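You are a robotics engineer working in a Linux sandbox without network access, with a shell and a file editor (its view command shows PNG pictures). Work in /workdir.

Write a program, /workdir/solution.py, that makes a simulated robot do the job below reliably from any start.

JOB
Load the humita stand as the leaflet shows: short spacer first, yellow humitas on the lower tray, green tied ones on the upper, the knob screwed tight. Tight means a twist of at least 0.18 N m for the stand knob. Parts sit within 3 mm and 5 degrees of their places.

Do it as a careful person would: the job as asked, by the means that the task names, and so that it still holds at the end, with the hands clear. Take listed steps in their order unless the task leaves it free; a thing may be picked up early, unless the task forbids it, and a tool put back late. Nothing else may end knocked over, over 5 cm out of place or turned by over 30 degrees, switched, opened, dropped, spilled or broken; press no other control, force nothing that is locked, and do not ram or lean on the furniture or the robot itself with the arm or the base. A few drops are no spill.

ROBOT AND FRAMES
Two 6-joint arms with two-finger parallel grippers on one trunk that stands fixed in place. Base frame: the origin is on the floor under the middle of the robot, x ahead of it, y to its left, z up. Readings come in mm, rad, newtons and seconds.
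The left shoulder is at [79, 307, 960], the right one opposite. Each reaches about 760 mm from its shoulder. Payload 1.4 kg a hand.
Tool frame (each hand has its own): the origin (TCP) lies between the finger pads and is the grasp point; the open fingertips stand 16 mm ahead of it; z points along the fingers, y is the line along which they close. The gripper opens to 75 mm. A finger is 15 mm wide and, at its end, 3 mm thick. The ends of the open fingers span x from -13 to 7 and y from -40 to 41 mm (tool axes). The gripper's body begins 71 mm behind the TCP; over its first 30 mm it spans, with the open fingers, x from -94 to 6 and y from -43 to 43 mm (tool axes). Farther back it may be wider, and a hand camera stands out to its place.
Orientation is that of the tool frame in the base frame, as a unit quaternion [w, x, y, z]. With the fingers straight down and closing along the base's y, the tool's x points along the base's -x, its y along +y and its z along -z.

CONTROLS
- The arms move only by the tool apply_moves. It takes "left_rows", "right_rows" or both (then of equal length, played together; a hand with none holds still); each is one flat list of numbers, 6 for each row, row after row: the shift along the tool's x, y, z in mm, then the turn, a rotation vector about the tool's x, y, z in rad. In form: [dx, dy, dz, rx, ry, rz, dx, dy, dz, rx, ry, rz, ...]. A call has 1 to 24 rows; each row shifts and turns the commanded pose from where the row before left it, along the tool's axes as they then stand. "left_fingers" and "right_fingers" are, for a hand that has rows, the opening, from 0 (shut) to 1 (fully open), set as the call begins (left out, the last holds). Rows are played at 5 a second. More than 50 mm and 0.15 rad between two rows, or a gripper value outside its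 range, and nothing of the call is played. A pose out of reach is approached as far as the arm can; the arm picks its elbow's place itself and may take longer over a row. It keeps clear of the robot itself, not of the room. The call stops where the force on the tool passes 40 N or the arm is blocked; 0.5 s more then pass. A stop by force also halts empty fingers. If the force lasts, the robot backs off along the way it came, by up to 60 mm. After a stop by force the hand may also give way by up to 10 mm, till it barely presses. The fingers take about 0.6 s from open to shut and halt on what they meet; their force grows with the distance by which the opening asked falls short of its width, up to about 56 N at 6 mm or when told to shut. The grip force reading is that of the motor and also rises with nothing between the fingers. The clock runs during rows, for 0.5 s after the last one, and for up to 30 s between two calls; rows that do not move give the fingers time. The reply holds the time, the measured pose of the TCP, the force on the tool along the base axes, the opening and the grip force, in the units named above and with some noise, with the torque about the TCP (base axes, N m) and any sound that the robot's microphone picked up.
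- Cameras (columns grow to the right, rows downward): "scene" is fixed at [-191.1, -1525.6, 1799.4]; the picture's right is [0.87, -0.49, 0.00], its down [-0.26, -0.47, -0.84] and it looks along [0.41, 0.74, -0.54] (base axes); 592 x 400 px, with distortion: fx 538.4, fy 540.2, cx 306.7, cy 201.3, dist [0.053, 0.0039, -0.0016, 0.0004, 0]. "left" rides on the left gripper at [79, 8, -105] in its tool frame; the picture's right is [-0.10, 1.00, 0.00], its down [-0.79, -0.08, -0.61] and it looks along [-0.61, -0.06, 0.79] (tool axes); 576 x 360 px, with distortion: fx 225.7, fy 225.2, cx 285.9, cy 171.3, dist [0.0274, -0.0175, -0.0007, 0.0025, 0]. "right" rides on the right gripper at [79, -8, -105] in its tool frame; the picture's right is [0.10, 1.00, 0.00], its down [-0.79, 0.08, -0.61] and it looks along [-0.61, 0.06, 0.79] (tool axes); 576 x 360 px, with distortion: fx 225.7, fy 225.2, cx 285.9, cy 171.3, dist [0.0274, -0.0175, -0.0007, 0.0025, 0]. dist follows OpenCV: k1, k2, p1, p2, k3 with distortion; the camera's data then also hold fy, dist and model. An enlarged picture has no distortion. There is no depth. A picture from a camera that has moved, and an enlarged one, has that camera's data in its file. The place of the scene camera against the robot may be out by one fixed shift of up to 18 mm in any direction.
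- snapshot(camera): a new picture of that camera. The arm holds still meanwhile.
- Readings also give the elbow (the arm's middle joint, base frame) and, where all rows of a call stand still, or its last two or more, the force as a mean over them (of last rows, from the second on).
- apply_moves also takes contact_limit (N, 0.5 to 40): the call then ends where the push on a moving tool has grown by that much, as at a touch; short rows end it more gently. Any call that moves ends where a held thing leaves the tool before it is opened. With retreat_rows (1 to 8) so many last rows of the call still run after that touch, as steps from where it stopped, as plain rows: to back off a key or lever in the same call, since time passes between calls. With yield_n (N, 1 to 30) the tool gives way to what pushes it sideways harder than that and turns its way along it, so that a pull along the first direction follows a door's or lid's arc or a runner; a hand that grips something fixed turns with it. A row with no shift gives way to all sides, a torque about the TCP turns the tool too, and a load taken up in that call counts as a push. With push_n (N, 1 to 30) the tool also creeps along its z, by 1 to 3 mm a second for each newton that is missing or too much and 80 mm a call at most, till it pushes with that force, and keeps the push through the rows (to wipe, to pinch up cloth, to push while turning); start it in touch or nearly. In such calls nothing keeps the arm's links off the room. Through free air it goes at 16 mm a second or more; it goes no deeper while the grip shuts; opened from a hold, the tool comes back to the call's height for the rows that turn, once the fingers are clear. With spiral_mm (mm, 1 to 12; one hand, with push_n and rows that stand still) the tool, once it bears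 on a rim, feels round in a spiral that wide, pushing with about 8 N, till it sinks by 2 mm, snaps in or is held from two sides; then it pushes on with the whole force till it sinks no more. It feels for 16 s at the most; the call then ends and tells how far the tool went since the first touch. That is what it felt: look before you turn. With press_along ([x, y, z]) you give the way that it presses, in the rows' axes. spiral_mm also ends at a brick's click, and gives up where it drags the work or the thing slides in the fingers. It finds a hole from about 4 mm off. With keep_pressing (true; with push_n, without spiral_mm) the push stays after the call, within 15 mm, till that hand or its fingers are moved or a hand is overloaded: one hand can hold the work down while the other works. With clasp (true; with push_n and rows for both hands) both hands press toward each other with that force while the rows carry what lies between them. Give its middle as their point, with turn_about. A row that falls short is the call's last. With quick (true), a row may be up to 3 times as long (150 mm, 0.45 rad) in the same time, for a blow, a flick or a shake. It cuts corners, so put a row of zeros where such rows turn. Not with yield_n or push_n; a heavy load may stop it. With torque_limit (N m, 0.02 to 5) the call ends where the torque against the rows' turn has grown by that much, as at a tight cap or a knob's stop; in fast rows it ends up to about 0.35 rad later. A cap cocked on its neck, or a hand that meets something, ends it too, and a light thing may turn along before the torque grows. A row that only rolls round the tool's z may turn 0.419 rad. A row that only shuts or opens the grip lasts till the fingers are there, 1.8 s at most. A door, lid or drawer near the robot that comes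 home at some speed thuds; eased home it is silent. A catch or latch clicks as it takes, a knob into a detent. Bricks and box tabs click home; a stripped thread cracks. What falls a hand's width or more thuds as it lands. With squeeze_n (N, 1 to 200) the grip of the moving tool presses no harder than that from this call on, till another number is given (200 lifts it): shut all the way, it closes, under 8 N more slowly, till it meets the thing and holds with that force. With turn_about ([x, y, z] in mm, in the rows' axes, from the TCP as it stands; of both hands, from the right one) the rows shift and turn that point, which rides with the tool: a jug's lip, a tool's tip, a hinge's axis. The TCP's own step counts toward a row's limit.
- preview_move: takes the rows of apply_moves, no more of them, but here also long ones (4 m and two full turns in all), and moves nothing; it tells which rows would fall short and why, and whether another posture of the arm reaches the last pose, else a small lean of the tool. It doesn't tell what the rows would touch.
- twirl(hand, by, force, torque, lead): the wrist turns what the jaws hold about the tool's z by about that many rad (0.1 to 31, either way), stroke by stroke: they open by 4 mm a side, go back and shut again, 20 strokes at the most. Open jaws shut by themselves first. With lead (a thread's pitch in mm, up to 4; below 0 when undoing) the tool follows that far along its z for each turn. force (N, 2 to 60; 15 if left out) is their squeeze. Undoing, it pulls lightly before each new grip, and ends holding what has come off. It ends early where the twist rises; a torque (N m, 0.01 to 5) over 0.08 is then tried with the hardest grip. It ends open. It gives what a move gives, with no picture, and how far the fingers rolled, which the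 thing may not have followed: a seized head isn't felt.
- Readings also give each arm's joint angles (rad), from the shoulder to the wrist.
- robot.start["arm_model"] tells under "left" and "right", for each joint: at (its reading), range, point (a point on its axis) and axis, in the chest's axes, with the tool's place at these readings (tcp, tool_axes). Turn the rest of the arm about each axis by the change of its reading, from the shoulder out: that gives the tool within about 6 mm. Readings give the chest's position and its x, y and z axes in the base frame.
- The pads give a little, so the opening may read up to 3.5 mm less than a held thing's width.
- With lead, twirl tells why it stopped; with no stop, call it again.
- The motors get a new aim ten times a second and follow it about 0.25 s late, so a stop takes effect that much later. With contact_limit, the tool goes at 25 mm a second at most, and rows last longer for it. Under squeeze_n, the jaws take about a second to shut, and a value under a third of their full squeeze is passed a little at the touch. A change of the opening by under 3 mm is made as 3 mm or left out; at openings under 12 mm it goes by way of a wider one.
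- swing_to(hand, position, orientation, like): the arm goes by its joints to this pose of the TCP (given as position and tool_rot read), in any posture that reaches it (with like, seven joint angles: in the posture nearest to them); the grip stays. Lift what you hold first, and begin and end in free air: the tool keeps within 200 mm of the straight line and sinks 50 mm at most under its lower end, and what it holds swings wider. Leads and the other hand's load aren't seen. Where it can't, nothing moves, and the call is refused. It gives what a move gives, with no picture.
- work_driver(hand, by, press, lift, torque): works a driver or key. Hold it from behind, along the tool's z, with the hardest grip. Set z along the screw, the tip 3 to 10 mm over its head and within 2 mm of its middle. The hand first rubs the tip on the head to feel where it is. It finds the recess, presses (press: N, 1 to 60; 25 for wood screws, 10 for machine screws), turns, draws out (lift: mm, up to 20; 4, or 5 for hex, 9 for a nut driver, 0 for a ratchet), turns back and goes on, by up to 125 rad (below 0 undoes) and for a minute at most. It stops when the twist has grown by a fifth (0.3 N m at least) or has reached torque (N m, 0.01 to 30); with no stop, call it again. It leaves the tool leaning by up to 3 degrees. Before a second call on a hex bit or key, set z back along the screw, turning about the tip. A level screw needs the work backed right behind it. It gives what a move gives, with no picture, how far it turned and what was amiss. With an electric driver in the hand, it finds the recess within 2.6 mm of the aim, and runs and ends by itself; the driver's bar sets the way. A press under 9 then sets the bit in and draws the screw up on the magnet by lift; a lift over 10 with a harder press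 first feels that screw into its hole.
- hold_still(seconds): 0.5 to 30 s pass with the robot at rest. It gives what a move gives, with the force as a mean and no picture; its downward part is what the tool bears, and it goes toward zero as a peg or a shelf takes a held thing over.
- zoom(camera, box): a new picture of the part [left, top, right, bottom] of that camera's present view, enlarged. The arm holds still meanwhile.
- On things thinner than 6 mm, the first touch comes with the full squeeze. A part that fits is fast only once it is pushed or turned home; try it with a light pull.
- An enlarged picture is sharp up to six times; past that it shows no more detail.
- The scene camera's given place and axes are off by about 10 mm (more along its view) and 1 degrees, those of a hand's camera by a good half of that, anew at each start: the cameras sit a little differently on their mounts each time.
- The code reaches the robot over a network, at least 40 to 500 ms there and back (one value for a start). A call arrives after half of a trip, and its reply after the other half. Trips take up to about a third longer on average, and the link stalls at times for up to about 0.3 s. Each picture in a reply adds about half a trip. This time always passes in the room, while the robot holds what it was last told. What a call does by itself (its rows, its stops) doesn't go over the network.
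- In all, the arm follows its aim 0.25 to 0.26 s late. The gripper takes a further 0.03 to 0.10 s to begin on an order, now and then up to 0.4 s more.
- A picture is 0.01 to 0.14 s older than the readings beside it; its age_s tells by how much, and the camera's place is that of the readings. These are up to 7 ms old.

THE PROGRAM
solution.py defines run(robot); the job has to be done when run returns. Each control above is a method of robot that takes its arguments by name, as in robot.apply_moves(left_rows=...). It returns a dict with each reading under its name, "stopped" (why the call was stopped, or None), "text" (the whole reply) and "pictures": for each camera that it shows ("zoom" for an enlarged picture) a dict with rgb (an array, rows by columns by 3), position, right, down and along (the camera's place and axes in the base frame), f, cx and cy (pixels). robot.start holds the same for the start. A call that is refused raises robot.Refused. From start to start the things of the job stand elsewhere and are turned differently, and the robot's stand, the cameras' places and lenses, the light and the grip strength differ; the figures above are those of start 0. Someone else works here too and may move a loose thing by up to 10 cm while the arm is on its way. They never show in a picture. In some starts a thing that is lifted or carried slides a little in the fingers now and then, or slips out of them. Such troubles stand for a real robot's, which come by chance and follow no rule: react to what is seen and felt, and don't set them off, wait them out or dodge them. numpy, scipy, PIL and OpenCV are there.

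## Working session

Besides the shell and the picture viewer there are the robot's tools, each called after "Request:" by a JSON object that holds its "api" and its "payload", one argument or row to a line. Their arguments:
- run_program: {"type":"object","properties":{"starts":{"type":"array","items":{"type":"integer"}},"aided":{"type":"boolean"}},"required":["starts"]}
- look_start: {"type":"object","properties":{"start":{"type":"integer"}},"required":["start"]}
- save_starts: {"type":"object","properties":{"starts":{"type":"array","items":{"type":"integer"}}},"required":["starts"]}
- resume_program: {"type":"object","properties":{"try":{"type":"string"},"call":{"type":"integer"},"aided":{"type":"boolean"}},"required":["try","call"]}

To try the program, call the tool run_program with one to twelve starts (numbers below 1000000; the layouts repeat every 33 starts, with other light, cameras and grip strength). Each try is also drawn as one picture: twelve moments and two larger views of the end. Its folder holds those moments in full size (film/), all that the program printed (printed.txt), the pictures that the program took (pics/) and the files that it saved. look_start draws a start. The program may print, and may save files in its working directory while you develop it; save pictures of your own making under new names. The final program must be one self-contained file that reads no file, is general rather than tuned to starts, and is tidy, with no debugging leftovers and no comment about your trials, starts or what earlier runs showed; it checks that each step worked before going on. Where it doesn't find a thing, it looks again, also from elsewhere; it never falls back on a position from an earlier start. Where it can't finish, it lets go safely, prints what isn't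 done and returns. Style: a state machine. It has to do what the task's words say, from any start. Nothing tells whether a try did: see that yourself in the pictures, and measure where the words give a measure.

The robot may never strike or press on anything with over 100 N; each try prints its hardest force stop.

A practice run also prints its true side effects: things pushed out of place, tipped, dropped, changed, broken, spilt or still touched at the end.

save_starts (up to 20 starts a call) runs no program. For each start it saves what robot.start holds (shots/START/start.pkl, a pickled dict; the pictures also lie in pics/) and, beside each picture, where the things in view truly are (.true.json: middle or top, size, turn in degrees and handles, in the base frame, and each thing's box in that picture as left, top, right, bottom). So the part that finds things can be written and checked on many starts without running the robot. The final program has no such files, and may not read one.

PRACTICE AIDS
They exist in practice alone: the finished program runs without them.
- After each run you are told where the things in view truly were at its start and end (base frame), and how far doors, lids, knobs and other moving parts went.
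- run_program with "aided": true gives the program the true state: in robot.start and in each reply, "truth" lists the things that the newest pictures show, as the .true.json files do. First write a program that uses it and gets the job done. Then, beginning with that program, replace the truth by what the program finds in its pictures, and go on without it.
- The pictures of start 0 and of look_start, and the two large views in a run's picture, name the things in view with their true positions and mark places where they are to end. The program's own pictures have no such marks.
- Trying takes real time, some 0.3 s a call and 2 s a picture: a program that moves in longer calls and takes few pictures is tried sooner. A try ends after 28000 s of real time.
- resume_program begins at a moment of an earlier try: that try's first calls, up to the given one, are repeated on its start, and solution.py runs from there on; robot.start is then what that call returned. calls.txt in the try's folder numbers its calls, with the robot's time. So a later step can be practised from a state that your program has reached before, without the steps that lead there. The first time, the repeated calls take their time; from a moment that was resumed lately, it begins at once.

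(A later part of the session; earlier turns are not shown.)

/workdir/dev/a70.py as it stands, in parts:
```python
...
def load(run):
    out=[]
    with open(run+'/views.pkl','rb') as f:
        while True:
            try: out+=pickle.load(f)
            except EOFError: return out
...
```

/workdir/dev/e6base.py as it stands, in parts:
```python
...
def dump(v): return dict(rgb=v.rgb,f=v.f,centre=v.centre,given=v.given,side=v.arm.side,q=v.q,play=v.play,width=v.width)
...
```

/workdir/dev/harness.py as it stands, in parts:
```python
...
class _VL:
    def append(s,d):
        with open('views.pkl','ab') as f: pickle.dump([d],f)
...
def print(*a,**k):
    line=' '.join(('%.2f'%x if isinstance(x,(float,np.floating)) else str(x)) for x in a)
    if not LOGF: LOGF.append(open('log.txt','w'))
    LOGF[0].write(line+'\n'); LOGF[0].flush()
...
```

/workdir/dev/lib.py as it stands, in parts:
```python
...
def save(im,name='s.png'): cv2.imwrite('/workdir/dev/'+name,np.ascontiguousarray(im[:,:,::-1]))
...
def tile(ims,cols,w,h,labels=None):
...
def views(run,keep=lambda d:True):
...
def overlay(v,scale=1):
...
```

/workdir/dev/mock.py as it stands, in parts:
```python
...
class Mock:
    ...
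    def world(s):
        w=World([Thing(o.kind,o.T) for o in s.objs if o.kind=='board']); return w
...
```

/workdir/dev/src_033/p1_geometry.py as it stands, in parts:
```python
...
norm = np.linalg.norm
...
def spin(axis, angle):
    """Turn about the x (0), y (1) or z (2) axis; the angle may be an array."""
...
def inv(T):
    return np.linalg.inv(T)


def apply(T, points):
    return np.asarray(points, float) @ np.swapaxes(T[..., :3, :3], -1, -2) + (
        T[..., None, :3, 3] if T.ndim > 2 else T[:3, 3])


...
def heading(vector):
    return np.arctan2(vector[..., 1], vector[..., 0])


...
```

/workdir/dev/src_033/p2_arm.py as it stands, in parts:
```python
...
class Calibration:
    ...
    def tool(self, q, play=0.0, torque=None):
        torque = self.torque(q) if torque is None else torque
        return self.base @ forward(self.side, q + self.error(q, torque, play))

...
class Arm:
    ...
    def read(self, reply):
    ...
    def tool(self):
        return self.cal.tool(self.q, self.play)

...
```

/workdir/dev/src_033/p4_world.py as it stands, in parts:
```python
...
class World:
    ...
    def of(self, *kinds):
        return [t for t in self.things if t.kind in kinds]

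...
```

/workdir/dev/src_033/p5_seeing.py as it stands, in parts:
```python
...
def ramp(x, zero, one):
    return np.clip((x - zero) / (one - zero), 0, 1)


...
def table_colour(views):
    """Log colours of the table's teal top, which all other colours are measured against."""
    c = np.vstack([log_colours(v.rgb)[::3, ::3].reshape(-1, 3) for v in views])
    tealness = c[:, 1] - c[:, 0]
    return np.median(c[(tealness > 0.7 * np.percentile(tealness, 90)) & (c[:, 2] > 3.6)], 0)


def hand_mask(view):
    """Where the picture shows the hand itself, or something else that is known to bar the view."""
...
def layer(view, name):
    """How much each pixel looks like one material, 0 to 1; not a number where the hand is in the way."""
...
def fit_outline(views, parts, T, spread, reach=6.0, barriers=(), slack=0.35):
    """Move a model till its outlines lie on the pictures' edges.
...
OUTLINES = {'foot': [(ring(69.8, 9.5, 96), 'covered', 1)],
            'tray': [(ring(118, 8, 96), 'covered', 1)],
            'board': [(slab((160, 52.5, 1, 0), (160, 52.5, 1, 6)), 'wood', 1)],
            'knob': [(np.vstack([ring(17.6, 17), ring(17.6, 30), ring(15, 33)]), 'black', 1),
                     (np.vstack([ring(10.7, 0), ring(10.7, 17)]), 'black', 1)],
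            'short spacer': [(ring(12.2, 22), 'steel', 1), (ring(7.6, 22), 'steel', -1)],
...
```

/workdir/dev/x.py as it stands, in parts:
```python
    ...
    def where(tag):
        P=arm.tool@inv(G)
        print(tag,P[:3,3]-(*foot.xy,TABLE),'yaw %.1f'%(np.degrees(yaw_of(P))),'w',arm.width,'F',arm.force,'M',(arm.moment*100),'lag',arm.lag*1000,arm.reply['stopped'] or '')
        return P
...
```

```bash
cd /workdir; cat dev/lib.py; cat src/p5*
```

```text
import glob,pickle,sys,json,time
for _f in sorted(glob.glob('/workdir/src/p*.py')): exec(compile(open(_f).read(),_f,'exec'))
np.set_printoptions(precision=2,suppress=True,linewidth=170)
def save(im,name='s.png'): cv2.imwrite('/workdir/dev/'+name,np.ascontiguousarray(im[:,:,::-1]))
def gridded(v,plane,xs,ys,cell,step=10,lab=2):
    im=v.flatten(v.rgb,plane,np.arange(*xs,cell),np.arange(*ys,cell)); ov=im.copy()
    for x in range(int(np.ceil(xs[0]/step))*step,xs[1],step):
        u=int(round((x-xs[0])/cell)); cv2.line(ov,(u,0),(u,im.shape[0]),(255,255,0) if x else (255,0,0),1)
        if x%(lab*step)==0: cv2.putText(im,str(x),(u+2,12),0,.4,(255,255,0),1); cv2.putText(ov,str(x),(u+2,12),0,.4,(255,255,0),1)
    for y in range(int(np.ceil(ys[0]/step))*step,ys[1],step):
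        u=int(round((y-ys[0])/cell)); cv2.line(ov,(0,u),(im.shape[1],u),(255,255,0) if y else (255,0,0),1)
        if y%(lab*step)==0: cv2.putText(im,str(y),(2,u-2),0,.4,(255,255,0),1); cv2.putText(ov,str(y),(2,u-2),0,.4,(255,255,0),1)
    return cv2.addWeighted(im,.72,ov,.28,0)
class FakeArm:
    def __init__(s,side,x): s.side=side; s.cal=Calibration(side,x); s.failures=[]
def undump(d,arms):
    v=View.__new__(View); v.rgb=d['rgb']; v.f=d['f']; v.centre=d['centre']; v.size=np.array(v.rgb.shape[1::-1]); v.given=d['given']; v.arm=arms[d['side']]; v.q=d['q']; v.play=d['play']; v.width=d['width']; v.layers={}; v.screens=[]; v.update(); return v
def loadrun(name):
    D=pickle.load(open(f'/workdir/runs/{name}/log.pkl','rb')); D['arms']={s:FakeArm(s,x) for s,x in D['cal'].items()}
    D['views']=[(l[0],undump(l[1],D['arms']))+tuple(l[2:]) for l in D['log']]
    for a in D['arms'].values(): a.table_colour=table_colour([v[1] for v in D['views'] if v[0]=='survey' and v[1].arm is a])
    tt=np.array([T[:2,3] for k,T in D['truth'] if k=='tray']); mm=np.array([m[0][:2,3] for m in D['markers']])
    if len(mm)==2:
        tt=tt[np.argsort(tt[:,1])]; mm=mm[np.argsort(mm[:,1])]; ang=lambda p:np.arctan2(*(p[1]-p[0])[::-1])
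        D['fix']=shift(*mm.mean(0))@spin(2,ang(mm)-ang(tt))@shift(*-tt.mean(0))
    return D
def draw(v,T,clouds,im=None,col=(255,0,0),scale=1):
    im=cv2.resize(v.rgb,None,fx=scale,fy=scale,interpolation=cv2.INTER_CUBIC) if im is None else im
    for c in clouds:
        for p in (v.project(outline(v,apply(T,c),90)[0])+.5)*scale-.5: cv2.circle(im,(int(p[0]*8),int(p[1]*8)),5,col,-1,cv2.LINE_AA,3)
    return im
def tile(ims,cols,w,h,labels=None):
    out=[]
    for i,im in enumerate(ims):
        s=min(w/im.shape[1],h/im.shape[0]); im=cv2.resize(im,None,fx=s,fy=s,interpolation=cv2.INTER_CUBIC if s>1 else cv2.INTER_AREA)
        if im.ndim==2: im=np.dstack([im]*3)
        c=np.zeros((h,w,3),np.uint8); c[:im.shape[0],:im.shape[1]]=im[:h,:w]
        if labels: cv2.putText(c,str(labels[i]),(3,13),0,0.42,(255,255,0),1)
        out.append(c)
    while len(out)%cols: out.append(np.zeros((h,w,3),np.uint8))
    return np.vstack([np.hstack(out[i:i+cols]) for i in range(0,len(out),cols)])
def vlog(run):
    f=open((run if run[0]=='/' else (glob.glob(f'/workdir/runs/{run}') or sorted(glob.glob(f'/workdir/runs/{run}*')))[0])+'/views.pkl','rb'); out=[]
    while True:
        try: out+=pickle.load(f)
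        except (EOFError,pickle.UnpicklingError): return out
def views(run,keep=lambda d:True):
    out=[]
    for d in filter(keep,vlog(run)):
        a=FakeArm(d['side'],d['cal']); a.table_colour=d['colour']
        d['rgb']=cv2.imdecode(np.frombuffer(d['jpg'],'u1'),1)
        v=undump(d,{d['side']:a}); v.n=d['n']; v.who=d['who']; v.held=d['held']; v.truth=d['truth']
        v.world=World()
        for k,T,f in d['things']:
            t=Thing(k,T); t.fitted=f; v.world.things.append(t)
        out.append(v)
    return out
FULL={k:[c for c,_,_ in p] for k,p in OUTLINES.items()}
for k,h in (('short spacer',22),('long spacer',36)): FULL[k]=FULL[k]+[np.vstack([ring(12,0),ring(12,h)])]
FULL['foot']=FULL['foot']+[np.vstack([ring(4,130),ring(4,144),ring(3,146)])]
FULL['tray']=FULL['tray']+[np.vstack([ring(13.5,3),ring(13.5,30)])]
def overlay(v,scale=1):
    im=cv2.resize(v.rgb,None,fx=scale,fy=scale,interpolation=cv2.INTER_CUBIC)
    held=v.held and v.tool@inv(v.held[1])
    for t in v.world.things:
        if t.kind!='board' and v.depth(apply(t.pose,t.rim())).min()>20 and not (v.held and t.kind==v.held[0] and norm(t.xy-held[:2,3])<15): draw(v,t.pose,FULL[t.kind],im,(255,0,0),scale)
    if v.held and v.held[0]!='foot': draw(v,held,FULL[v.held[0]],im,(0,255,255),scale)
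    for s in(1,-1):
        for p in (v.project(apply(v.tool,finger_points(v.width,s)[:5]))+.5)*scale-.5: cv2.circle(im,(int(p[0]),int(p[1])),2,(255,255,0),-1)
    return im
# ---------------------------------------------------------------- colours and outlines

def ramp(x, zero, one):
    return np.clip((x - zero) / (one - zero), 0, 1)


def log_colours(rgb):
    """Red and blue against green, and the green itself, as logarithms."""
    red, green, blue = np.moveaxis(np.log(cv2.GaussianBlur(rgb.astype('f4'), (0, 0), 0.7) + 4), -1, 0)
    return np.dstack([red - green, blue - green, green])


def table_colour(views):
    """Log colours of the table's teal top, which all other colours are measured against."""
    c = np.vstack([log_colours(v.rgb)[::3, ::3].reshape(-1, 3) for v in views])
    tealness = c[:, 1] - c[:, 0]
    return np.median(c[(tealness > 0.7 * np.percentile(tealness, 90)) & (c[:, 2] > 3.6)], 0)


def hand_mask(view):
    """Where the picture shows the hand itself, or something else that is known to bar the view."""
    body = np.c_[tuple(grid((-94, 8), (-47, 47), (-92, -58)))]
    hand = [apply(view.tool, p) for p in (finger_points(view.width, 1), finger_points(view.width, -1), body)]
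    mask = np.zeros(view.rgb.shape[:2], 'u1')
    for points in hand + view.screens:
        points = points[view.depth(points) > 5]
        if len(points):
            cv2.fillConvexPoly(mask, cv2.convexHull(view.project(points).astype('i4')), 1)
    return cv2.distanceTransform(1 - mask, cv2.DIST_L2, 3) < 0.024 * view.f


def layer(view, name):
    """How much each pixel looks like one material, 0 to 1; not a number where the hand is in the way."""
    if not view.layers:
        red, blue, light = np.moveaxis(log_colours(view.rgb) - view.arm.table_colour, -1, 0)
        hue = red + 0.3 * blue
        yellow = ramp(blue, -0.27, -0.43) * ramp(hue, 0.17, 0.26) * ramp(hue, 0.44, 0.37)
        green = ramp(blue, -0.17, -0.35) * ramp(hue, 0.27, 0.19)
        string = ramp(blue, -0.17, -0.28) * ramp(hue, 0.38, 0.32) * ramp(blue, -0.46, -0.38)
        wood = ramp(blue, -0.2, -0.32) * ramp(hue, 0.37, 0.44)
        plain = ramp(red + 0.5 * np.maximum(0, -0.8 - light), 0.12, 0.28)
        dark = plain * ramp(light, -0.3, -0.65) * ramp(blue, -0.35, -0.2)
        steel = plain * (1 - dark) * (1 - np.maximum(np.maximum(yellow, green), 0.6 * wood))
        layers = {'yellow humita': yellow, 'green humita': np.maximum(green, string), 'wood': wood,
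                  'bare': (1 - plain) * ramp(blue, -0.3, -0.14), 'steel': steel, 'dark': dark,
                  'black': (dark + plain * ramp(blue, -0.3, -0.15)) / 2}
        layers['covered'] = 1 - layers['bare']
        hand = hand_mask(view)
        view.layers = {key: np.where(hand, 255, image * 254 + 0.5).astype('u1') for key, image in layers.items()}
    return cv2.LUT(view.layers[name], np.r_[np.linspace(0, 1, 255), np.nan].astype('f4'))


def sample(view, image, points):
    uv = view.project(points).astype('f4')
    return cv2.remap(image, uv[..., 0], uv[..., 1], cv2.INTER_LINEAR, borderValue=np.nan)


def outline(view, cloud, count=70):
    """Points along the silhouette of a convex cloud, with outward normals across the line of sight."""
    uv = view.project(cloud)
    first = cv2.convexHull(uv.astype('f4'), returnPoints=False)[:, 0]
    second = np.roll(first, -1)
    length = norm(uv[second] - uv[first], axis=1)
    ends = np.cumsum(length)
    marks = (np.arange(count) + 0.5) / count * ends[-1]
    k = np.searchsorted(ends, marks)
    edge = cloud[second[k]] - cloud[first[k]]
    points = cloud[second[k]] - edge * ((ends[k] - marks) / length[k])[:, None]
    normals = np.cross(edge, points - view.eye)
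    normals *= np.sign(((points - cloud.mean(0)) * normals).sum(1, keepdims=True))
    return points, normals / (norm(normals, axis=1, keepdims=True) + 1e-9)


def find_edges(view, image, points, normals, reach):
    """Along each normal: where the image falls most steeply, and by how much (not a number if unseen)."""
    half = max(0.5, 1.3 * view.depth(points).mean() / view.f, reach / 8)
    along = np.arange(-reach - half, reach + half * 1.01, half / 3)
    profile = sample(view, image, points[:, None] + along[:, None] * normals[:, None])
    fall, along = profile[:, :-6] - profile[:, 6:], along[3:-3]
    seen = np.isfinite(fall[:, np.abs(along) < min(reach, 2.5) + half / 3]).all(1) & ~(profile > 0.7).all(1)
    fall = np.nan_to_num(fall)
    best = (fall * np.exp(-0.5 * (along / reach) ** 2)).argmax(1)
    share = np.maximum(fall, 0) ** 2 * (np.abs(along - along[best, None]) < 1.4 * half) + 1e-9
    return (share * along).sum(1) / share.sum(1), np.where(seen, fall[np.arange(len(best)), best], np.nan)


def fit_outline(views, parts, T, spread, reach=6.0, barriers=(), slack=0.35):
    """Move a model till its outlines lie on the pictures' edges.

    parts: (cloud in the model's frame, layer, +1 if that layer lies inside the outline, else -1).
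    spread: how far the pose may be off, along and about the model's axes.
    barriers: prisms that may stand before the model.
    Returns the pose, the share of the visible outline that an edge bears out, and the visible share."""
    start, x, spread = T, np.zeros(6), np.array(spread, float)
    for reach in np.maximum(reach * np.array([1, 0.8, 0.5, 0.3, 0.2, 0.2]), 3 * slack):
        rows, offsets, falls, doubts = [], [], [], []
        for view, (cloud, name, sign) in itertools.product(views, parts):
            points, normals = outline(view, apply(T, cloud))
            offset, fall = find_edges(view, layer(view, name), points, sign * normals, reach)
            local = normals @ T[:3, :3] * sign
            rows.append(np.c_[local, np.cross(apply(inv(T), points), local)])
            offsets.append(offset)
            falls.append(np.where(hidden(view.eye, points, barriers), np.nan, fall))
            doubts.append(np.hypot(slack, 0.002 * view.depth(points)))
        A, b, fall, doubt = (np.concatenate(v) for v in (rows, offsets, falls, doubts))
        strength, step = ramp(np.nan_to_num(fall), 0.12, 0.4), np.zeros(6)
        for width in reach * np.array([1, 0.6, 0.4, 0.3]):
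            w = strength / (1 + ((b - A @ step) / np.maximum(width, 1.5 * doubt)) ** 2) ** 2 / doubt ** 2 / 6
            step = np.linalg.solve(A.T @ (A * w[:, None]) + np.diag(spread ** -2), A.T @ (w * b) - x / spread ** 2)
        x += step
        T = start @ pose(x[:3], x[3:])
    seen = np.isfinite(fall)
    good = (strength > 0.3) & (np.abs(b - A @ step) < 2.5 * doubt)
    return T, good.sum() / max(seen.sum(), 1), seen.mean()


def slab(*levels):
    """Cloud of rounded rectangles, each given by half length, half width, corner radius and height."""
    a = deg(np.arange(0, 91, 22.5))
    return np.array([(sx * (l - r + r * np.cos(t)), sy * (w - r + r * np.sin(t)), z)
                     for l, w, r, z in levels for sx in (1, -1) for sy in (1, -1) for t in a])


# What each kind of thing shows to a camera.
HUMITA_SHAPE = slab((42.2, 13.5, 8, 0), (44.9, 17.1, 6.4, 1.5), (45, 19.9, 6.1, 4), (44.4, 22, 9, 8),
                    (43.4, 21, 5.5, 13), (40.8, 21.2, 12.6, 18), (35.8, 18.4, 13.7, 22), (16.7, 3.7, 3.7, 25))
OUTLINES = {'foot': [(ring(69.8, 9.5, 96), 'covered', 1)],
            'tray': [(ring(118, 8, 96), 'covered', 1)],
            'board': [(slab((160, 52.5, 1, 0), (160, 52.5, 1, 6)), 'wood', 1)],
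            'knob': [(np.vstack([ring(17.6, 17), ring(17.6, 30), ring(15, 33)]), 'black', 1),
                     (np.vstack([ring(10.7, 0), ring(10.7, 17)]), 'black', 1)],
            'short spacer': [(ring(12.2, 22), 'steel', 1), (ring(7.6, 22), 'steel', -1)],
            'long spacer': [(ring(12.2, 36), 'steel', 1), (ring(7.6, 36), 'steel', -1)],
            'yellow humita': [(HUMITA_SHAPE, 'yellow humita', 1)],
            'green humita': [(HUMITA_SHAPE, 'green humita', 1)]}
# Seen from above at a height: bands of distance from the footprint's edge, their layer and their weight.
LOOKS = {'foot': (9, [(-70, -4, 'covered', 1), (5, 18, 'covered', -1), (-70, -4, 'wood', -0.3)]),
         'tray': (5, [(-119, -6, 'steel', 1), (6, 24, 'steel', -0.5), (6, 24, 'covered', -0.5)]),
         'board': (6, [(-14, -2, 'wood', 1.4), (3, 14, 'wood', -1.4)]),
         'knob': (26, [(-18, -3, 'dark', 1), (8, 16, 'dark', -1)]),
         'short spacer': (22, [(-4, 0, 'steel', 1.3), (-12, -6, 'steel', -0.5), (3, 10, 'steel', -0.9)]),
         'long spacer': (36, [(-4, 0, 'steel', 1.3), (-12, -6, 'steel', -0.5), (3, 10, 'steel', -0.9)]),
         'yellow humita': (15, [(-22, -3, 'yellow humita', 1), (5, 12, 'yellow humita', -0.8)]),
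         'green humita': (15, [(-22, -3, 'green humita', 1), (5, 12, 'green humita', -0.8)])}
# What the likeness from above and the borne-out share of the outline come to at least, where it differs from most.
LEAST_MERIT = {'board': 0.7, 'foot': 1.0, 'knob': 1.2}


class TopView:
    """Several pictures merged into maps of a part of the table, or of a tray's floor."""

    def __init__(self, views, low, high, cell=2.0, floor=TABLE):
        self.views, self.cell, self.floor, self.maps, self.fits = views, cell, floor, {}, {}
        self.xs, self.ys = np.arange(low[0], high[0], cell), np.arange(low[1], high[1], cell)
        self.points = np.stack(np.meshgrid(self.xs, self.ys), -1).astype('f4')

    def map(self, name, height):
        if (name, height) not in self.maps:
            points = np.dstack([self.points, np.full(self.points.shape[:2], self.floor + height, 'f4')])
            total, weights = 0, 1e-4
            for view in self.views:
                values = sample(view, layer(view, name), points)
                weight = np.isfinite(values) * view.sharpness(points) ** 2
                total, weights = total + np.nan_to_num(values) * weight, weights + weight
            self.maps[name, height] = (total / weights).astype('f4')
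        return self.maps[name, height]

    def likeness(self, kind):
        """For each cell: how much it looks like the middle of such a thing, and at which yaw."""
        if kind not in self.fits:
            (a, b, r, _), (height, bands) = SHAPES[kind][0], LOOKS[kind]
            cells = int((np.hypot(a, b) + r + 24) / self.cell)
            offsets = np.stack(np.meshgrid(*[np.arange(-cells, cells + 1) * self.cell] * 2), -1)
            best, yaws = np.zeros((2,) + self.points.shape[:2], 'f4')
            for yaw in deg(np.arange(70, 111, 2) if kind == 'board' else np.arange(0, 180, 10) if a else [0]):
                away = side_gaps(offsets, [(0, 0, yaw, a, b, r)])
                kernels = {}
                for inner, outer, name, weight in bands:
                    band = (away >= inner) & (away <= outer)
                    kernels[name] = kernels.get(name, 0) + weight * band / band.sum()
                score = sum(cv2.filter2D(self.map(name, height), -1, kernel, borderType=cv2.BORDER_CONSTANT)
                            for name, kernel in kernels.items())
                yaws[score > best], best = yaw, np.maximum(score, best)
            self.fits[kind] = best, yaws
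        return self.fits[kind]

    def candidates(self, kind, allowed, count):
        """Likely places of such a thing, the best first: (x, y, yaw, likeness)."""
        score, yaw = self.likeness(kind)
        score, places = score * allowed, []
        while len(places) < count and score.max() > 0.2:
            at = np.unravel_index(score.argmax(), score.shape)
            places.append(tuple(map(float, (*self.points[at], yaw[at], score[at]))))
            score = score * (side_gaps(self.points, [places[-1][:3] + SHAPES[kind][0]]) > 6)
        return places

    def is_free(self, xy):
        """Whether the bare table or a board shows at a place."""
        near = norm(self.points - xy, axis=-1) < 12
        return not near.any() or (self.map('bare', 0) + self.map('wood', 6))[near].mean() > 0.4

    def table_outline(self):
        """Corners of the table top, as far as it is seen."""
        bare = cv2.morphologyEx((self.map('bare', 0) > 0.8).astype('u1'), cv2.MORPH_OPEN, np.ones((7, 7)))
        _, labels, stats, _ = cv2.connectedComponentsWithStats(bare)
        largest = 1 + stats[1:, cv2.CC_STAT_AREA].argmax()
        return cv2.approxPolyDP(cv2.convexHull(self.points[labels == largest]), 5, True)[:, 0].astype(float)


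def best_views(views, thing, count):
    """The pictures that show a thing most sharply."""
    points = apply(thing.pose, thing.rim(min(thing.height, 25)))[None]
    merits = [np.isfinite(sample(v, layer(v, 'bare'), points)).mean() ** 3 * v.sharpness(points).mean()
              for v in views]
    return [views[k] for k in np.argsort(merits)[::-1][:count] if merits[k] > 0.25 * max(merits)]


def measure(world, views, kind, T, reach=7.0):
    """Pose of a thing that rests on something near pose T, and how well the pictures bear it out."""
    for reach in (reach, 3.0):
        z, tipped = world.support(kind, T)
        T = upright(*T[:2, 3], z, yaw_of(T))
        spread = [10, 10, 1.2 if tipped else 0.5, 0.15 if tipped else 0.01, 0.06 if tipped else 0.01,
                  0.3 if SHAPES[kind][0][0] else 1e-4]
        T, borne_out, visible = fit_outline(views, OUTLINES[kind], T, spread, reach, world.barriers(T))
    return T, borne_out * min(1, visible / 0.3)


def find_things(world, top, kind, lenience=0.0):
    """Things of one kind that the world doesn't hold yet, as many as may be left."""
    count, least = COUNTS[kind] - len(world.of(kind)), LEAST_MERIT.get(kind, 1.42) - lenience
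    solid = [t.prisms()[0] for t in world.things if t.kind != 'board' and t.pose[2, 3] > top.floor - 3]
    allowed = side_gaps(top.points, solid + BODY_PRISMS) > 8
    if top.floor == TABLE:
        allowed &= world.inside_table(top.points) > 0
    else:
        allowed &= norm(top.points - world.top_tray().xy, axis=-1) < 112
    likely, found = [], []
    for x, y, yaw, likeness in top.candidates(kind, allowed, count + 3) if count else ():
        guess = upright(x, y, top.floor, yaw)
        views = best_views(top.views, Thing(kind, guess), 4)
        if views and likeness + 1 > least:
            T, borne_out = measure(world, views, kind, guess)
            likely.append((likeness + borne_out, Thing(kind, T)))
    beside = [t for t in world.of(*SMALL) if abs(t.pose[2, 3] - top.floor) < 12]
    for merit, thing in sorted(likely, key=lambda entry: -entry[0]):
        inner = apply(thing.pose, np.vstack([thing.rim(grow=-6), thing.rim() / 2]))
        if merit > least and side_gaps(inner, [t.prisms()[0] for t in beside + found]).min() > 0:
            found.append(thing)
    return found[:count]


# ---------------------------------------------------------------- the rod, and the spacers on it

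ROD_SQUARE = 128.0


def rod_edges(eye, lowest):
    """Edges of the rod above a height that show from an eye in the foot's frame, as pairs of ends."""
    bearing = heading(eye)
    edges = [apply(spin(2, bearing), [(0, y, max(131, lowest + 2)), (0, y, 144)]) for y in (-4, 4)]
    tip, collar = ring(3, ROD_TOP, 16), apply(spin(2, bearing - np.pi / 2), ring(4, 144, 16)[1:8])
    edges += list(zip(tip, np.roll(tip, 1, 0))) + list(zip(collar, collar[1:]))
    for face in spin(2, np.arange(4) * np.pi / 2) if lowest < ROD_SQUARE else ():
        x, y, z = apply(inv(face), eye)
        lines = [[(5, 5, ROD_SQUARE), (5, 5, lowest)], [(5, 5, ROD_SQUARE), (4, 4, 130)]] if max(x, y) > 5 else []
        if 2 * x + z - ROD_SQUARE > 0.2 * norm([x, y]):
            lines += [[(5, -5, ROD_SQUARE), (5, 5, ROD_SQUARE)], [(4, -4, 130), (4, 4, 130)]]
        edges += [apply(face, line) for line in lines]
    return np.array(edges)


def spacer_edges(eye, height):
    """Edges of a spacer that show from an eye in its frame: its flanks and both rims of its top."""
    edges = [[(0, y, 2), (0, y, height)] for y in (-12, 12)]
    for rim in (ring(12, height, 24), ring(7.5, height, 24)):
        edges += [(a, b) for a, b in zip(rim, np.roll(rim, 1, 0)) if a[0] > 0 or min(abs(a[1]), abs(b[1])) > 5]
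    return apply(spin(2, heading(eye)), edges)


def match_edges(views, T, edges, yaws=np.zeros(1), reach=4.0):
    """Pose of a small model near T, trying the given changes of yaw, and how clearly its edges showed.

    edges(eye) gives the model's edges as pairs of ends, for an eye in the model's frame."""
    model = edges(apply(inv(T), views[0].eye))
    cell, half, middle = 0.125, 36.0, apply(T, (0, 0, (model[..., 2].min() + model[..., 2].max()) / 2))
    axis, span = np.arange(-half, half, cell), int(reach / cell)
    scores, planes = [], []
    for view in views:
        plane = shift(*middle - view.eye) @ view.camera
        image = view.flatten(np.log(view.rgb.astype('f4') + 10), plane, axis, axis, (np.nan,) * 3)
        dx, dy = (cv2.Sobel(cv2.GaussianBlur(image, (0, 0), 1.4), cv2.CV_32F, *order) for order in ((1, 0), (0, 1)))
        maps = []
        for a in np.arange(12) * np.pi / 12:
            across = norm(dy * np.cos(a) - dx * np.sin(a), axis=2) - norm(dx * np.cos(a) + dy * np.sin(a), axis=2)
            maps.append(np.nan_to_num(across / (np.abs(across) + 0.3)))
        votes = np.zeros((len(yaws), 2 * span + 1, 2 * span + 1), 'f4')
        for k, F in enumerate(T @ spin(2, yaws)):
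            ends = view.project(apply(F, edges(apply(inv(F), view.eye)))) - view.project(middle)
            for a, b in np.clip(ends * view.depth(middle) / view.f, reach + 1 - half, half - reach - 1):
                count = int(norm(b - a) / 0.6) + 1
                edge = maps[int(round(heading(b - a) / np.pi * 12)) % 12]
                for x, y in np.round((a + np.outer(np.arange(count) + 0.5, b - a) / count + half) / cell).astype(int):
                    votes[k] += (edge[y - span:y + span + 1, x - span:x + span + 1] - 0.1) * norm(b - a) / count
        scores.append(votes)
        planes.append(plane)
    total = sum(votes.max((1, 2)) for votes in scores)
    best = total.argmax()
    rows, offsets = [UP / 0.4, (0.1, 0, 0), (0, 0.1, 0)], [0, 0, 0]
    for votes, plane, view in zip(scores, planes, views):
        y, x = np.unravel_index(votes[best].argmax(), votes[best].shape)
        ray = (middle - view.eye) / view.depth(middle)
        for k, offset in enumerate(((x - span) * cell, (y - span) * cell)):
            rows.append((plane[:3, k] - plane[:3, 2] * (ray @ plane[:3, k])) / 0.3)
            offsets.append(offset / 0.3)
    near = np.maximum(total - 0.9 * total[best], 0) * (np.abs(wrap(yaws - yaws[best], np.pi / 2)) < deg(8)) + 1e-9
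    yaw = yaws[best] + np.average(wrap(yaws - yaws[best], np.pi / 2), weights=near)
    move = np.linalg.lstsq(np.array(rows), offsets, rcond=None)[0]
    return shift(*move) @ T @ spin(2, yaw), total[best] / len(views) / norm(np.diff(model, axis=1), axis=2).sum()
```

```bash
cd /workdir; cat > dev/a71.py <<'E'
exec(open('/workdir/dev/lib.py').read())
import os
ALL=[]
for run in sorted(glob.glob('runs/029_*')+glob.glob('runs/034_*')):
    for v in views(run[5:],lambda d:d['held'] and d['held'][0] in ('knob','short spacer','long spacer') and d['truth']):
        v.run=run[5:]; ALL.append(v)
pickle.dump([(v.run,v.n) for v in ALL],open('/tmp/x.pkl','wb'))
K=[v for v in ALL if v.held[0]=='knob' and norm((v.tool@inv(v.held[1]))[:2,3]-v.world.of('foot')[0].xy)<30]
sel=[v for v in K if v.run[-2:] in ('28','70','71','74','90','73','67','19')]
save(tile([overlay(v) for v in sel],3,480,300,[f'{v.run} {v.n}' for v in sel]))
E
python dev/a71.py
```

```text
(no output)
```

View /workdir/dev/s.png

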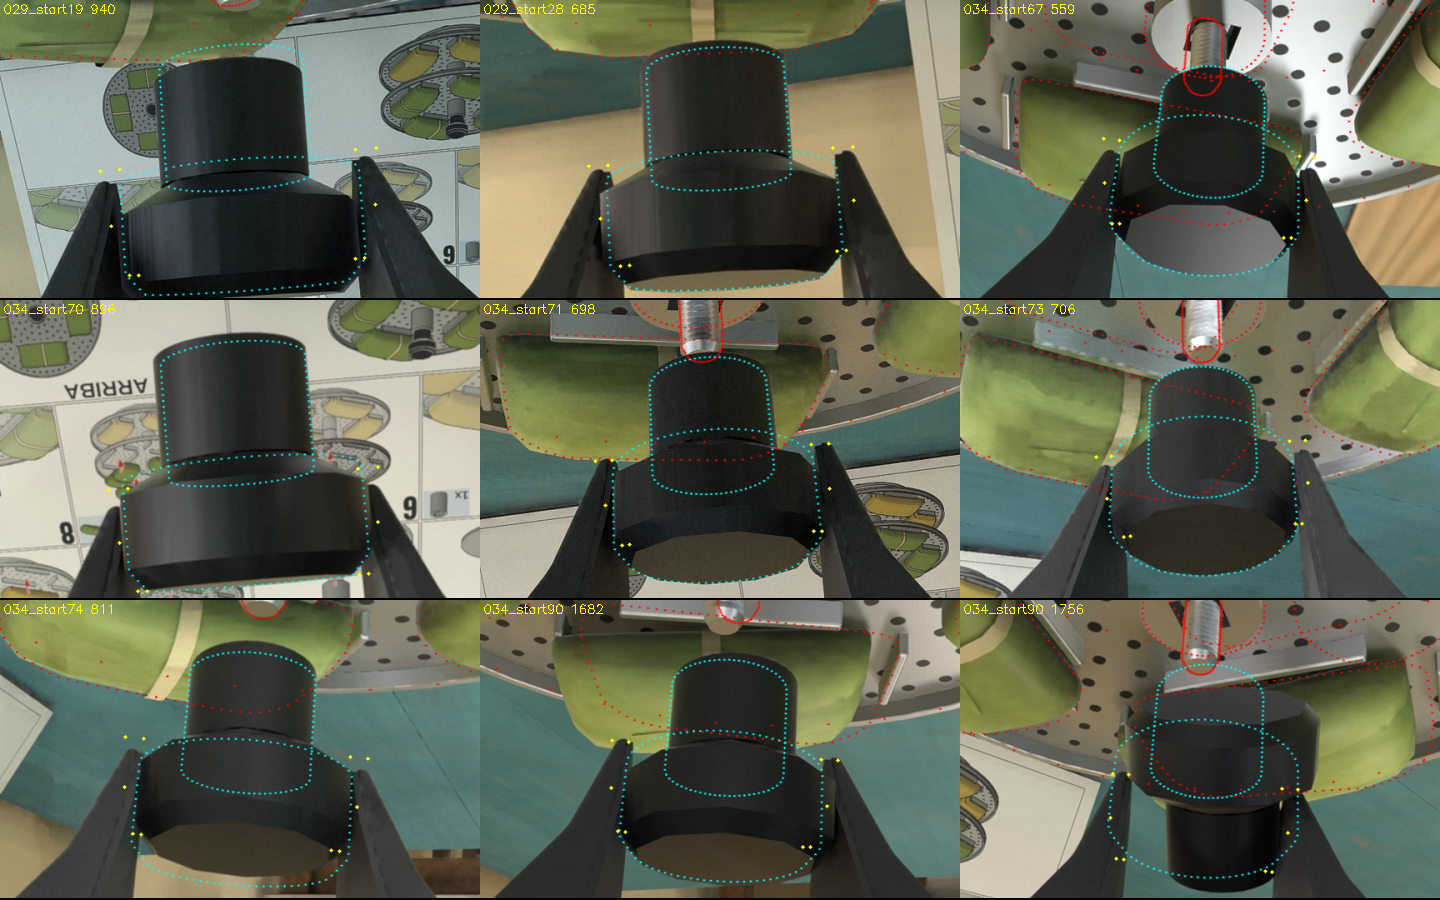

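```bash
cd /workdir; cat > dev/a71.py <<'E'
exec(open('/workdir/dev/lib.py').read())
import os
if not os.path.exists('/tmp/held.pkl'):
    ALL=[]
    for run in sorted(glob.glob('runs/029_*')+glob.glob('runs/034_*')):
        for v in views(run[5:],lambda d:d['held'] and d['held'][0] in ('knob','short spacer','long spacer') and d['truth']):
            v.run=run[5:]; ALL.append(v)
    pickle.dump(ALL,open('/tmp/held.pkl','wb'))
ALL=pickle.load(open('/tmp/held.pkl','rb'))
K=[v for v in ALL if v.held[0]=='knob' and norm((v.tool@inv(v.held[1]))[:2,3]-v.world.of('foot')[0].xy)<30]
def err(v,T):
    foot=v.world.of('foot')[0].pose
    tk=[t for t in v.truth if t['name']=='stand knob'][0]; tf=[t for t in v.truth if 'foot' in t['name']][0]
    e=np.array(tk['centre'])-(*tf['centre'][:2],0)-(apply(T,(0,0,16.5))-(*foot[:2,3],0))
    return spin(2,-heading(v.tool[:3,2]))[:3,:3]@e
if __name__=='__main__':
  R=[]
  for v in K:
    G=v.tool@inv(v.held[1]); row=[err(v,G)]; txt=''
    for name in ('black','dark'):
        parts=[(c,name,1) for c,_,_ in OUTLINES['knob']]
        T,bo,vis=fit_outline([v],parts,G,[5,5,2.5,0.02,0.02,1e-4],3.0,slack=0.2)
        row.append(err(v,T)); txt+=' %.2f %.2f'%(bo,vis)
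    print(v.run,v.n,*[np.round(r,1) for r in row],txt); R.append(row)
  R=np.array(R)[:-1]; print(R.mean(0)); print(R.std(0))
E
python dev/a71.py
```

```text
029_start19 940 [-0.5 -2.2  1.4] [-2.1 -1.5  0.2] [-3.2 -1.6  0.4]  0.70 0.50 0.79 0.54
029_start20 624 [ 0.7 -0.5  0.5] [-1.3 -0.6  1.5] [-1.7 -0.7  1.7]  0.74 0.49 0.81 0.51
029_start21 723 [-1.3  0.6  0. ] [-1.4  0.2 -0.1] [-1.8  0.2  0.1]  0.92 0.46 0.92 0.45
029_start23 574 [-0.5  0.  -0.8] [-0.5  0.4 -0.7] [-2.6  0.2  0.3]  0.67 0.56 0.73 0.59
029_start25 656 [ 0.9  0.2 -0. ] [-1.6 -0.6  0.2] [-1.8 -0.6  0.4]  0.70 0.48 0.82 0.48
029_start26 685 [0.1 0.2 1. ] [-1.  -0.   0.9] [-1.6 -0.1  1.3]  0.94 0.45 0.92 0.46
029_start27 618 [-0.4  1.  -0.3] [-1.2  0.2 -1.2] [-3.9  0.4  0.1]  0.76 0.47 0.62 0.56
029_start28 685 [-5.6  0.7  0.4] [ 0.4  0.7 -0.8] [-10.7   0.8   3.3]  0.80 0.46 0.88 0.55
029_start29 626 [-1.2  0.2  0.4] [ 0.1 -0.4 -0.8] [-0.5 -0.5 -0.5]  0.78 0.43 0.71 0.46
029_start30 653 [-2.   0.5  1.7] [-2.2  0.9  0.9] [-2.4  0.9  1.1]  0.95 0.44 0.95 0.44
029_start31 637 [-1.2  0.5  0.5] [-0.9  0.2 -0.4] [-4.2  0.1  1.1]  0.74 0.65 0.56 0.69
034_start67 559 [ 0.7 -1.3  0.4] [ 0.4 -1.6  0.6] [ 1.4 -1.6 -0.4]  0.84 0.46 0.69 0.46
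034_start68 540 [-0.8 -0.3  0.2] [-0.8 -0.1 -0.4] [ 0.1  0.  -0.9]  0.93 0.48 0.91 0.48
034_start69 813 [-0.5  0.9  0.1] [ 1.5  0.5 -1. ] [ 0.9  0.5 -0.8]  0.81 0.46 0.78 0.46
034_start70 896 [-4.4 -1.7  1.2] [-3.7 -1.5  2. ] [-3.7 -1.5  2. ]  0.74 0.63 0.80 0.65
034_start71 698 [-5.8  1.4  2. ] [-2.9  0.9  1.4] [-3.1  0.9  1.4]  0.72 0.51 0.94 0.51
034_start72 832 [-2.6  1.4 -0.3] [-2.4  0.9 -0.6] [-2.4  1.  -0.6]  0.93 0.50 0.85 0.51
034_start73 706 [-0.5  0.2  0. ] [-0.7  0.   0.2] [-1.1 -0.1  0.5]  0.89 0.44 0.85 0.47
034_start74 811 [ 3.2  0.8 -3.3] [ 1.   0.6 -0.7] [ 0.8  0.5 -0.6]  0.94 0.49 0.89 0.50
034_start81 727 [-2.2  0.3  0.4] [-1.3  0.7 -0.4] [-2.1  0.7  0.3]  0.77 0.44 0.74 0.44
034_start90 1682 [-8.9  2.9  1.5] [-3.   2.2 -0.6] [-3.2  2.2 -0.4]  0.92 0.46 0.92 0.46
034_start90 1756 [-0.6  3.7  4.7] [-4.6  0.1  3.6] [-4.2  0.3  3.4]  0.80 0.25 0.88 0.23
[[-1.56  0.28  0.34]
 [-1.12  0.1   0.01]
 [-2.22  0.08  0.46]]
[[2.64 1.07 1.08]
 [1.32 0.89 0.88]
 [2.45 0.91 1.05]]
```

```bash
cd /workdir; cat > dev/a72.py <<'E'
exec(open('/workdir/dev/a71.py').read().split("if __name__")[0])
def shade(v,top):
    g=cv2.GaussianBlur(v.rgb.astype('f4').max(2),(0,0),0.7); ref=np.exp(v.arm.table_colour[2])
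    layer(v,'bare'); v.layers['shade']=np.where(hand_mask(v),255,ramp(g/ref,top,0.2)*254+.5).astype('u1')
R=[]
for v in K:
    G=v.tool@inv(v.held[1]); row=[err(v,G)]; txt=''
    for top,slack,reach in ((1.0,0.2,3.0),(1.5,0.2,3.0),(1.2,0.1,2.5),(0,0.1,2.5),(0,0.35,3.5)):
        if top: shade(v,top)
        parts=[(c,'shade' if top else 'black',1) for c,_,_ in OUTLINES['knob']]
        T,bo,vis=fit_outline([v],parts,G,[5,5,2.5,0.02,0.02,1e-4],reach,slack=slack)
        row.append(err(v,T)); txt+=' %.2f'%(bo)
    print(v.run,v.n,np.round([r[0] for r in row],1),np.round([r[2] for r in row],1),txt); R.append(row)
R=np.array(R)[:-1]; print(R.mean(0)); print(R.std(0))
E
python dev/a72.py
```

```text
029_start19 940 [-0.5 -1.2  0.3 -0.5 -2.2 -2. ] [ 1.4 -0.1 -0.5 -0.3  0.1  0.2]  0.85 0.81 0.86 0.69 0.70
029_start20 624 [ 0.7 -0.2  0.3  0.1 -1.3 -1.2] [0.5 1.  0.8 0.9 1.5 1.4]  0.75 0.90 0.84 0.75 0.73
029_start21 723 [-1.3 -0.8 -0.3 -0.4 -1.4 -1.4] [ 0.  -0.4 -0.6 -0.5 -0.1 -0.1]  0.84 0.90 0.87 0.92 0.94
029_start23 574 [-0.5 -1.3 -0.6 -0.8 -0.2 -0.8] [-0.8 -0.3 -0.6 -0.5 -0.9 -0.5]  0.72 0.75 0.73 0.67 0.65
029_start25 656 [ 0.9 -0.6  0.1 -0.2 -1.6 -1.5] [-0.  -0.1 -0.5 -0.3  0.3  0.2]  0.82 0.95 0.93 0.70 0.70
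029_start26 685 [ 0.1 -0.8 -0.4 -0.6 -0.9 -1. ] [1.  0.8 0.6 0.7 0.9 0.9]  0.69 0.89 0.80 0.94 0.94
029_start27 618 [-0.4 -0.8 -1.  -0.9 -1.1 -1.2] [-0.3 -1.3 -1.  -1.1 -1.3 -1.2]  0.59 0.87 0.61 0.76 0.76
029_start28 685 [-5.6 -1.5 -1.  -1.1  0.7 -0.2] [ 0.4 -0.  -0.1 -0.1 -0.9 -0.6]  0.58 0.79 0.62 0.76 0.83
029_start29 626 [-1.2 -0.1 -0.4 -0.5  0.3 -0. ] [ 0.4 -0.5 -0.3 -0.3 -0.9 -0.7]  0.70 0.83 0.77 0.78 0.84
029_start30 653 [-2.  -1.7 -1.4 -1.5 -2.2 -2.2] [1.7 0.6 0.4 0.4 0.9 0.9]  0.90 0.91 0.92 0.93 0.95
029_start31 637 [-1.2 -1.5 -0.8 -1.1 -0.8 -0.9] [ 0.5 -0.1 -0.3 -0.2 -0.4 -0.4]  0.60 0.76 0.74 0.74 0.75
034_start67 559 [0.7 0.1 0.3 0.2 0.4 0.5] [0.4 0.8 0.6 0.7 0.6 0.5]  0.76 0.67 0.69 0.84 0.89
034_start68 540 [-0.8  1.2  1.4  1.4 -0.8 -0.8] [ 0.2 -1.6 -1.6 -1.6 -0.4 -0.4]  0.76 0.85 0.78 0.93 0.93
034_start69 813 [-0.5 -4.4 -4.2 -4.2  1.6  1.2] [ 0.1  1.1  1.   1.  -1.  -0.9]  0.91 0.90 0.93 0.80 0.84
034_start70 896 [-4.4 -2.8 -1.9 -2.3 -3.7 -3.8] [1.2 1.9 1.7 1.8 2.  2. ]  0.88 0.90 0.90 0.72 0.78
034_start71 698 [-5.8 -2.8 -2.4 -2.6 -2.6 -3.5] [2.  1.3 1.1 1.2 1.2 1.8]  0.87 0.87 0.88 0.72 0.75
034_start72 832 [-2.6 -1.8 -1.1 -1.4 -2.4 -2.4] [-0.3 -0.8 -1.2 -1.  -0.6 -0.6]  0.62 0.72 0.68 0.93 0.94
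034_start73 706 [-0.5 -0.6 -0.4 -0.4 -0.6 -0.6] [0.  0.2 0.1 0.1 0.2 0.2]  0.58 0.85 0.62 0.89 0.90
034_start74 811 [3.2 2.  2.6 2.2 1.  1.1] [-3.3 -1.  -1.3 -1.1 -0.6 -0.7]  0.77 0.88 0.84 0.93 0.97
034_start81 727 [-2.2 -2.2 -1.9 -2.  -1.3 -1.2] [ 0.4  0.3  0.1  0.2 -0.5 -0.5]  0.77 0.79 0.79 0.77 0.78
034_start90 1682 [-8.9 -3.1 -2.9 -2.9 -2.9 -3.2] [ 1.5 -0.5 -0.7 -0.7 -0.6 -0.5]  0.79 0.82 0.78 0.92 0.94
034_start90 1756 [-0.6 -3.6 -3.6 -3.7 -4.3 -4.4] [4.7 3.1 3.  3.  3.4 3.5]  0.61 0.83 0.65 0.78 0.92
[[-1.56  0.28  0.34]
 [-1.19  0.09  0.06]
 [-0.75  0.09 -0.1 ]
 [-0.93  0.09 -0.03]
 [-1.05  0.1  -0.02]
 [-1.2   0.11  0.05]]
[[2.64 1.07 1.08]
 [1.41 0.9  0.86]
 [1.42 0.9  0.85]
 [1.39 0.9  0.84]
 [1.33 0.89 0.88]
 [1.31 0.9  0.88]]
```

```bash
cd /workdir; grep -E "unsettled|send stop" runs/029_*/log.txt runs/03[1-4]_*/log.txt | grep -E "q \[[-0-9.]+, [-0-9.]+, 0\.[3-5]" | sed -e 's/runs.//' -e 's/.log.txt//' -e 's/  */ /g' -e 's/stopped in row.*hand)://' | cut -c1-170 | awk '{c[$1]++; if(c[$1]<=4) print}'; python - <<'E'
import pickle
d=pickle.load(open(__import__('glob').glob('/workdir/shots/*/start.pkl')[0],'rb'))
print([(round(j['range'][0],2),round(j['range'][1],2)) for j in d['arm_model']['right']['joints']] if 'joints' in d['arm_model']['right'] else d['arm_model']['right'])
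E
```

```text
029_start23: unsettled 522 [1. 0.1 1.8] [-0. -0.7 -0.2] q [0.83, 1.19, 0.54, 0.67, 0.38, 0.37] lag [ -6.5 -40. 20.7 -12.2 -15.6 -9. ]
029_start28: unsettled 373 [ 2.1 -3.5 12.3] [-1.3 -0.9 -0. ] q [-0.9, 1.35, 0.42, 0.59, -0.37, -0.4] lag [ -2.7 27.5 -29. 28.8 -13.1 -8.4]
034_start66: unsettled 415 [ 1.9 -2.3 2.2] [-0.4 -0.3 0.1] q [-0.91, 1.21, 0.58, 1.3, -0.45, -1.38] lag [ 4. -33.4 44.6 -21.5 -18.2 -12.6]
034_start66: unsettled 420 [ 1.6 -2. 2.3] [ 0. -0.1 -0. ] q [-0.91, 1.21, 0.58, 1.3, -0.45, -1.38] lag [ 3.5 -32.6 43.3 -22. -18. -12.8]
034_start66: unsettled 425 [ 1.8 -1.7 2.3] [ 0.1 -0.2 0. ] q [-0.91, 1.21, 0.58, 1.3, -0.45, -1.38] lag [ 3.5 -32. 43.8 -22.3 14.9 7.3]
034_start69: unsettled 511 [-2.6 -0.9 -4.3] [-1. 0.8 -0. ] q [0.56, 1.26, 0.57, 0.79, 0.1, 0.19] lag [ 3. 10.9 16.8 -9.7 11.9 10.7]
034_start69: unsettled 741 [ 1.1 1.9 10.4] [ 0.4 -0.6 -0.2] q [0.82, 1.24, 0.4, 0.72, 0.32, 0.37] lag [ 0.3 19.7 13.3 4.5 -14.4 8.3]
034_start69: unsettled 746 [1.4 0.4 0.2] [ 0. -0.8 -0.2] q [0.81, 1.2, 0.55, 0.62, 0.32, 0.36] lag [ -1.4 -16.2 -18.9 26. -14.8 -4.8]
034_start90: unsettled 299 [ 4.4 1. -1.5] [ 0.2 -1. -0.2] q [0.12, 1.31, 0.56, 0.64, -0.71, -0.8] lag [ 8.5 40.7 -28.6 57.5 28. 4. ]
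034_start90: send stop 302  the force on the to q [0.1, 1.33, 0.55, 0.61, -0.77, -0.81] c [[0.13, 1.54, 0.12, 0.93, -0.71, -0.84]]
034_start90: send stop 304  the force on the to q [0.09, 1.33, 0.54, 0.57, -0.8, -0.85] c [[0.12, 1.51, 0.16, 0.9, -0.72, -0.84]]
034_start90: send stop 306  the force on the to q [0.09, 1.33, 0.54, 0.58, -0.8, -0.85] c [[0.12, 1.49, 0.18, 0.91, -0.72, -0.83]]
{'at': [-0.66741, 0.09617, 0.0, 1.57149, 1.47027, 1.58232, -0.65956], 'range': [[-2.58309, 3.01942], [-1.53589, 2.05949], [0.0, 0.0], [0.03491, 3.05433], [-1.53589, 1.53589], [0.03491, 3.10669], [-2.05949, 2.05949]], 'point': [[60.0, -300.0, -40.9], [75.7, -312.4, 0.0], [75.7, -312.4, 0.0], [95.6, -328.1, 262.8], [291.7, -482.6, 298.8], [322.9, -507.2, 224.9], [291.8, -483.2, 189.5]], 'axis': [[0.0, 0.0, 1.0], [0.6189, 0.7854, 0.0], [0.0, 0.0, 0.0], [0.6189, 0.7854, 0.0], [0.6189, 0.7854, 0.0], [-0.7854, 0.6189, -0.0036], [-0.0044, -0.0113, -0.9999]], 'slides': [False, False, False, False, False, False, False], 'tcp': [247.2, -484.3, 58.7], 'tool_axes': [[-1.0, 0.0078, 0.0043], [0.0078, 0.9999, -0.0113], [-0.0044, -0.0113, -0.9999]]}
```

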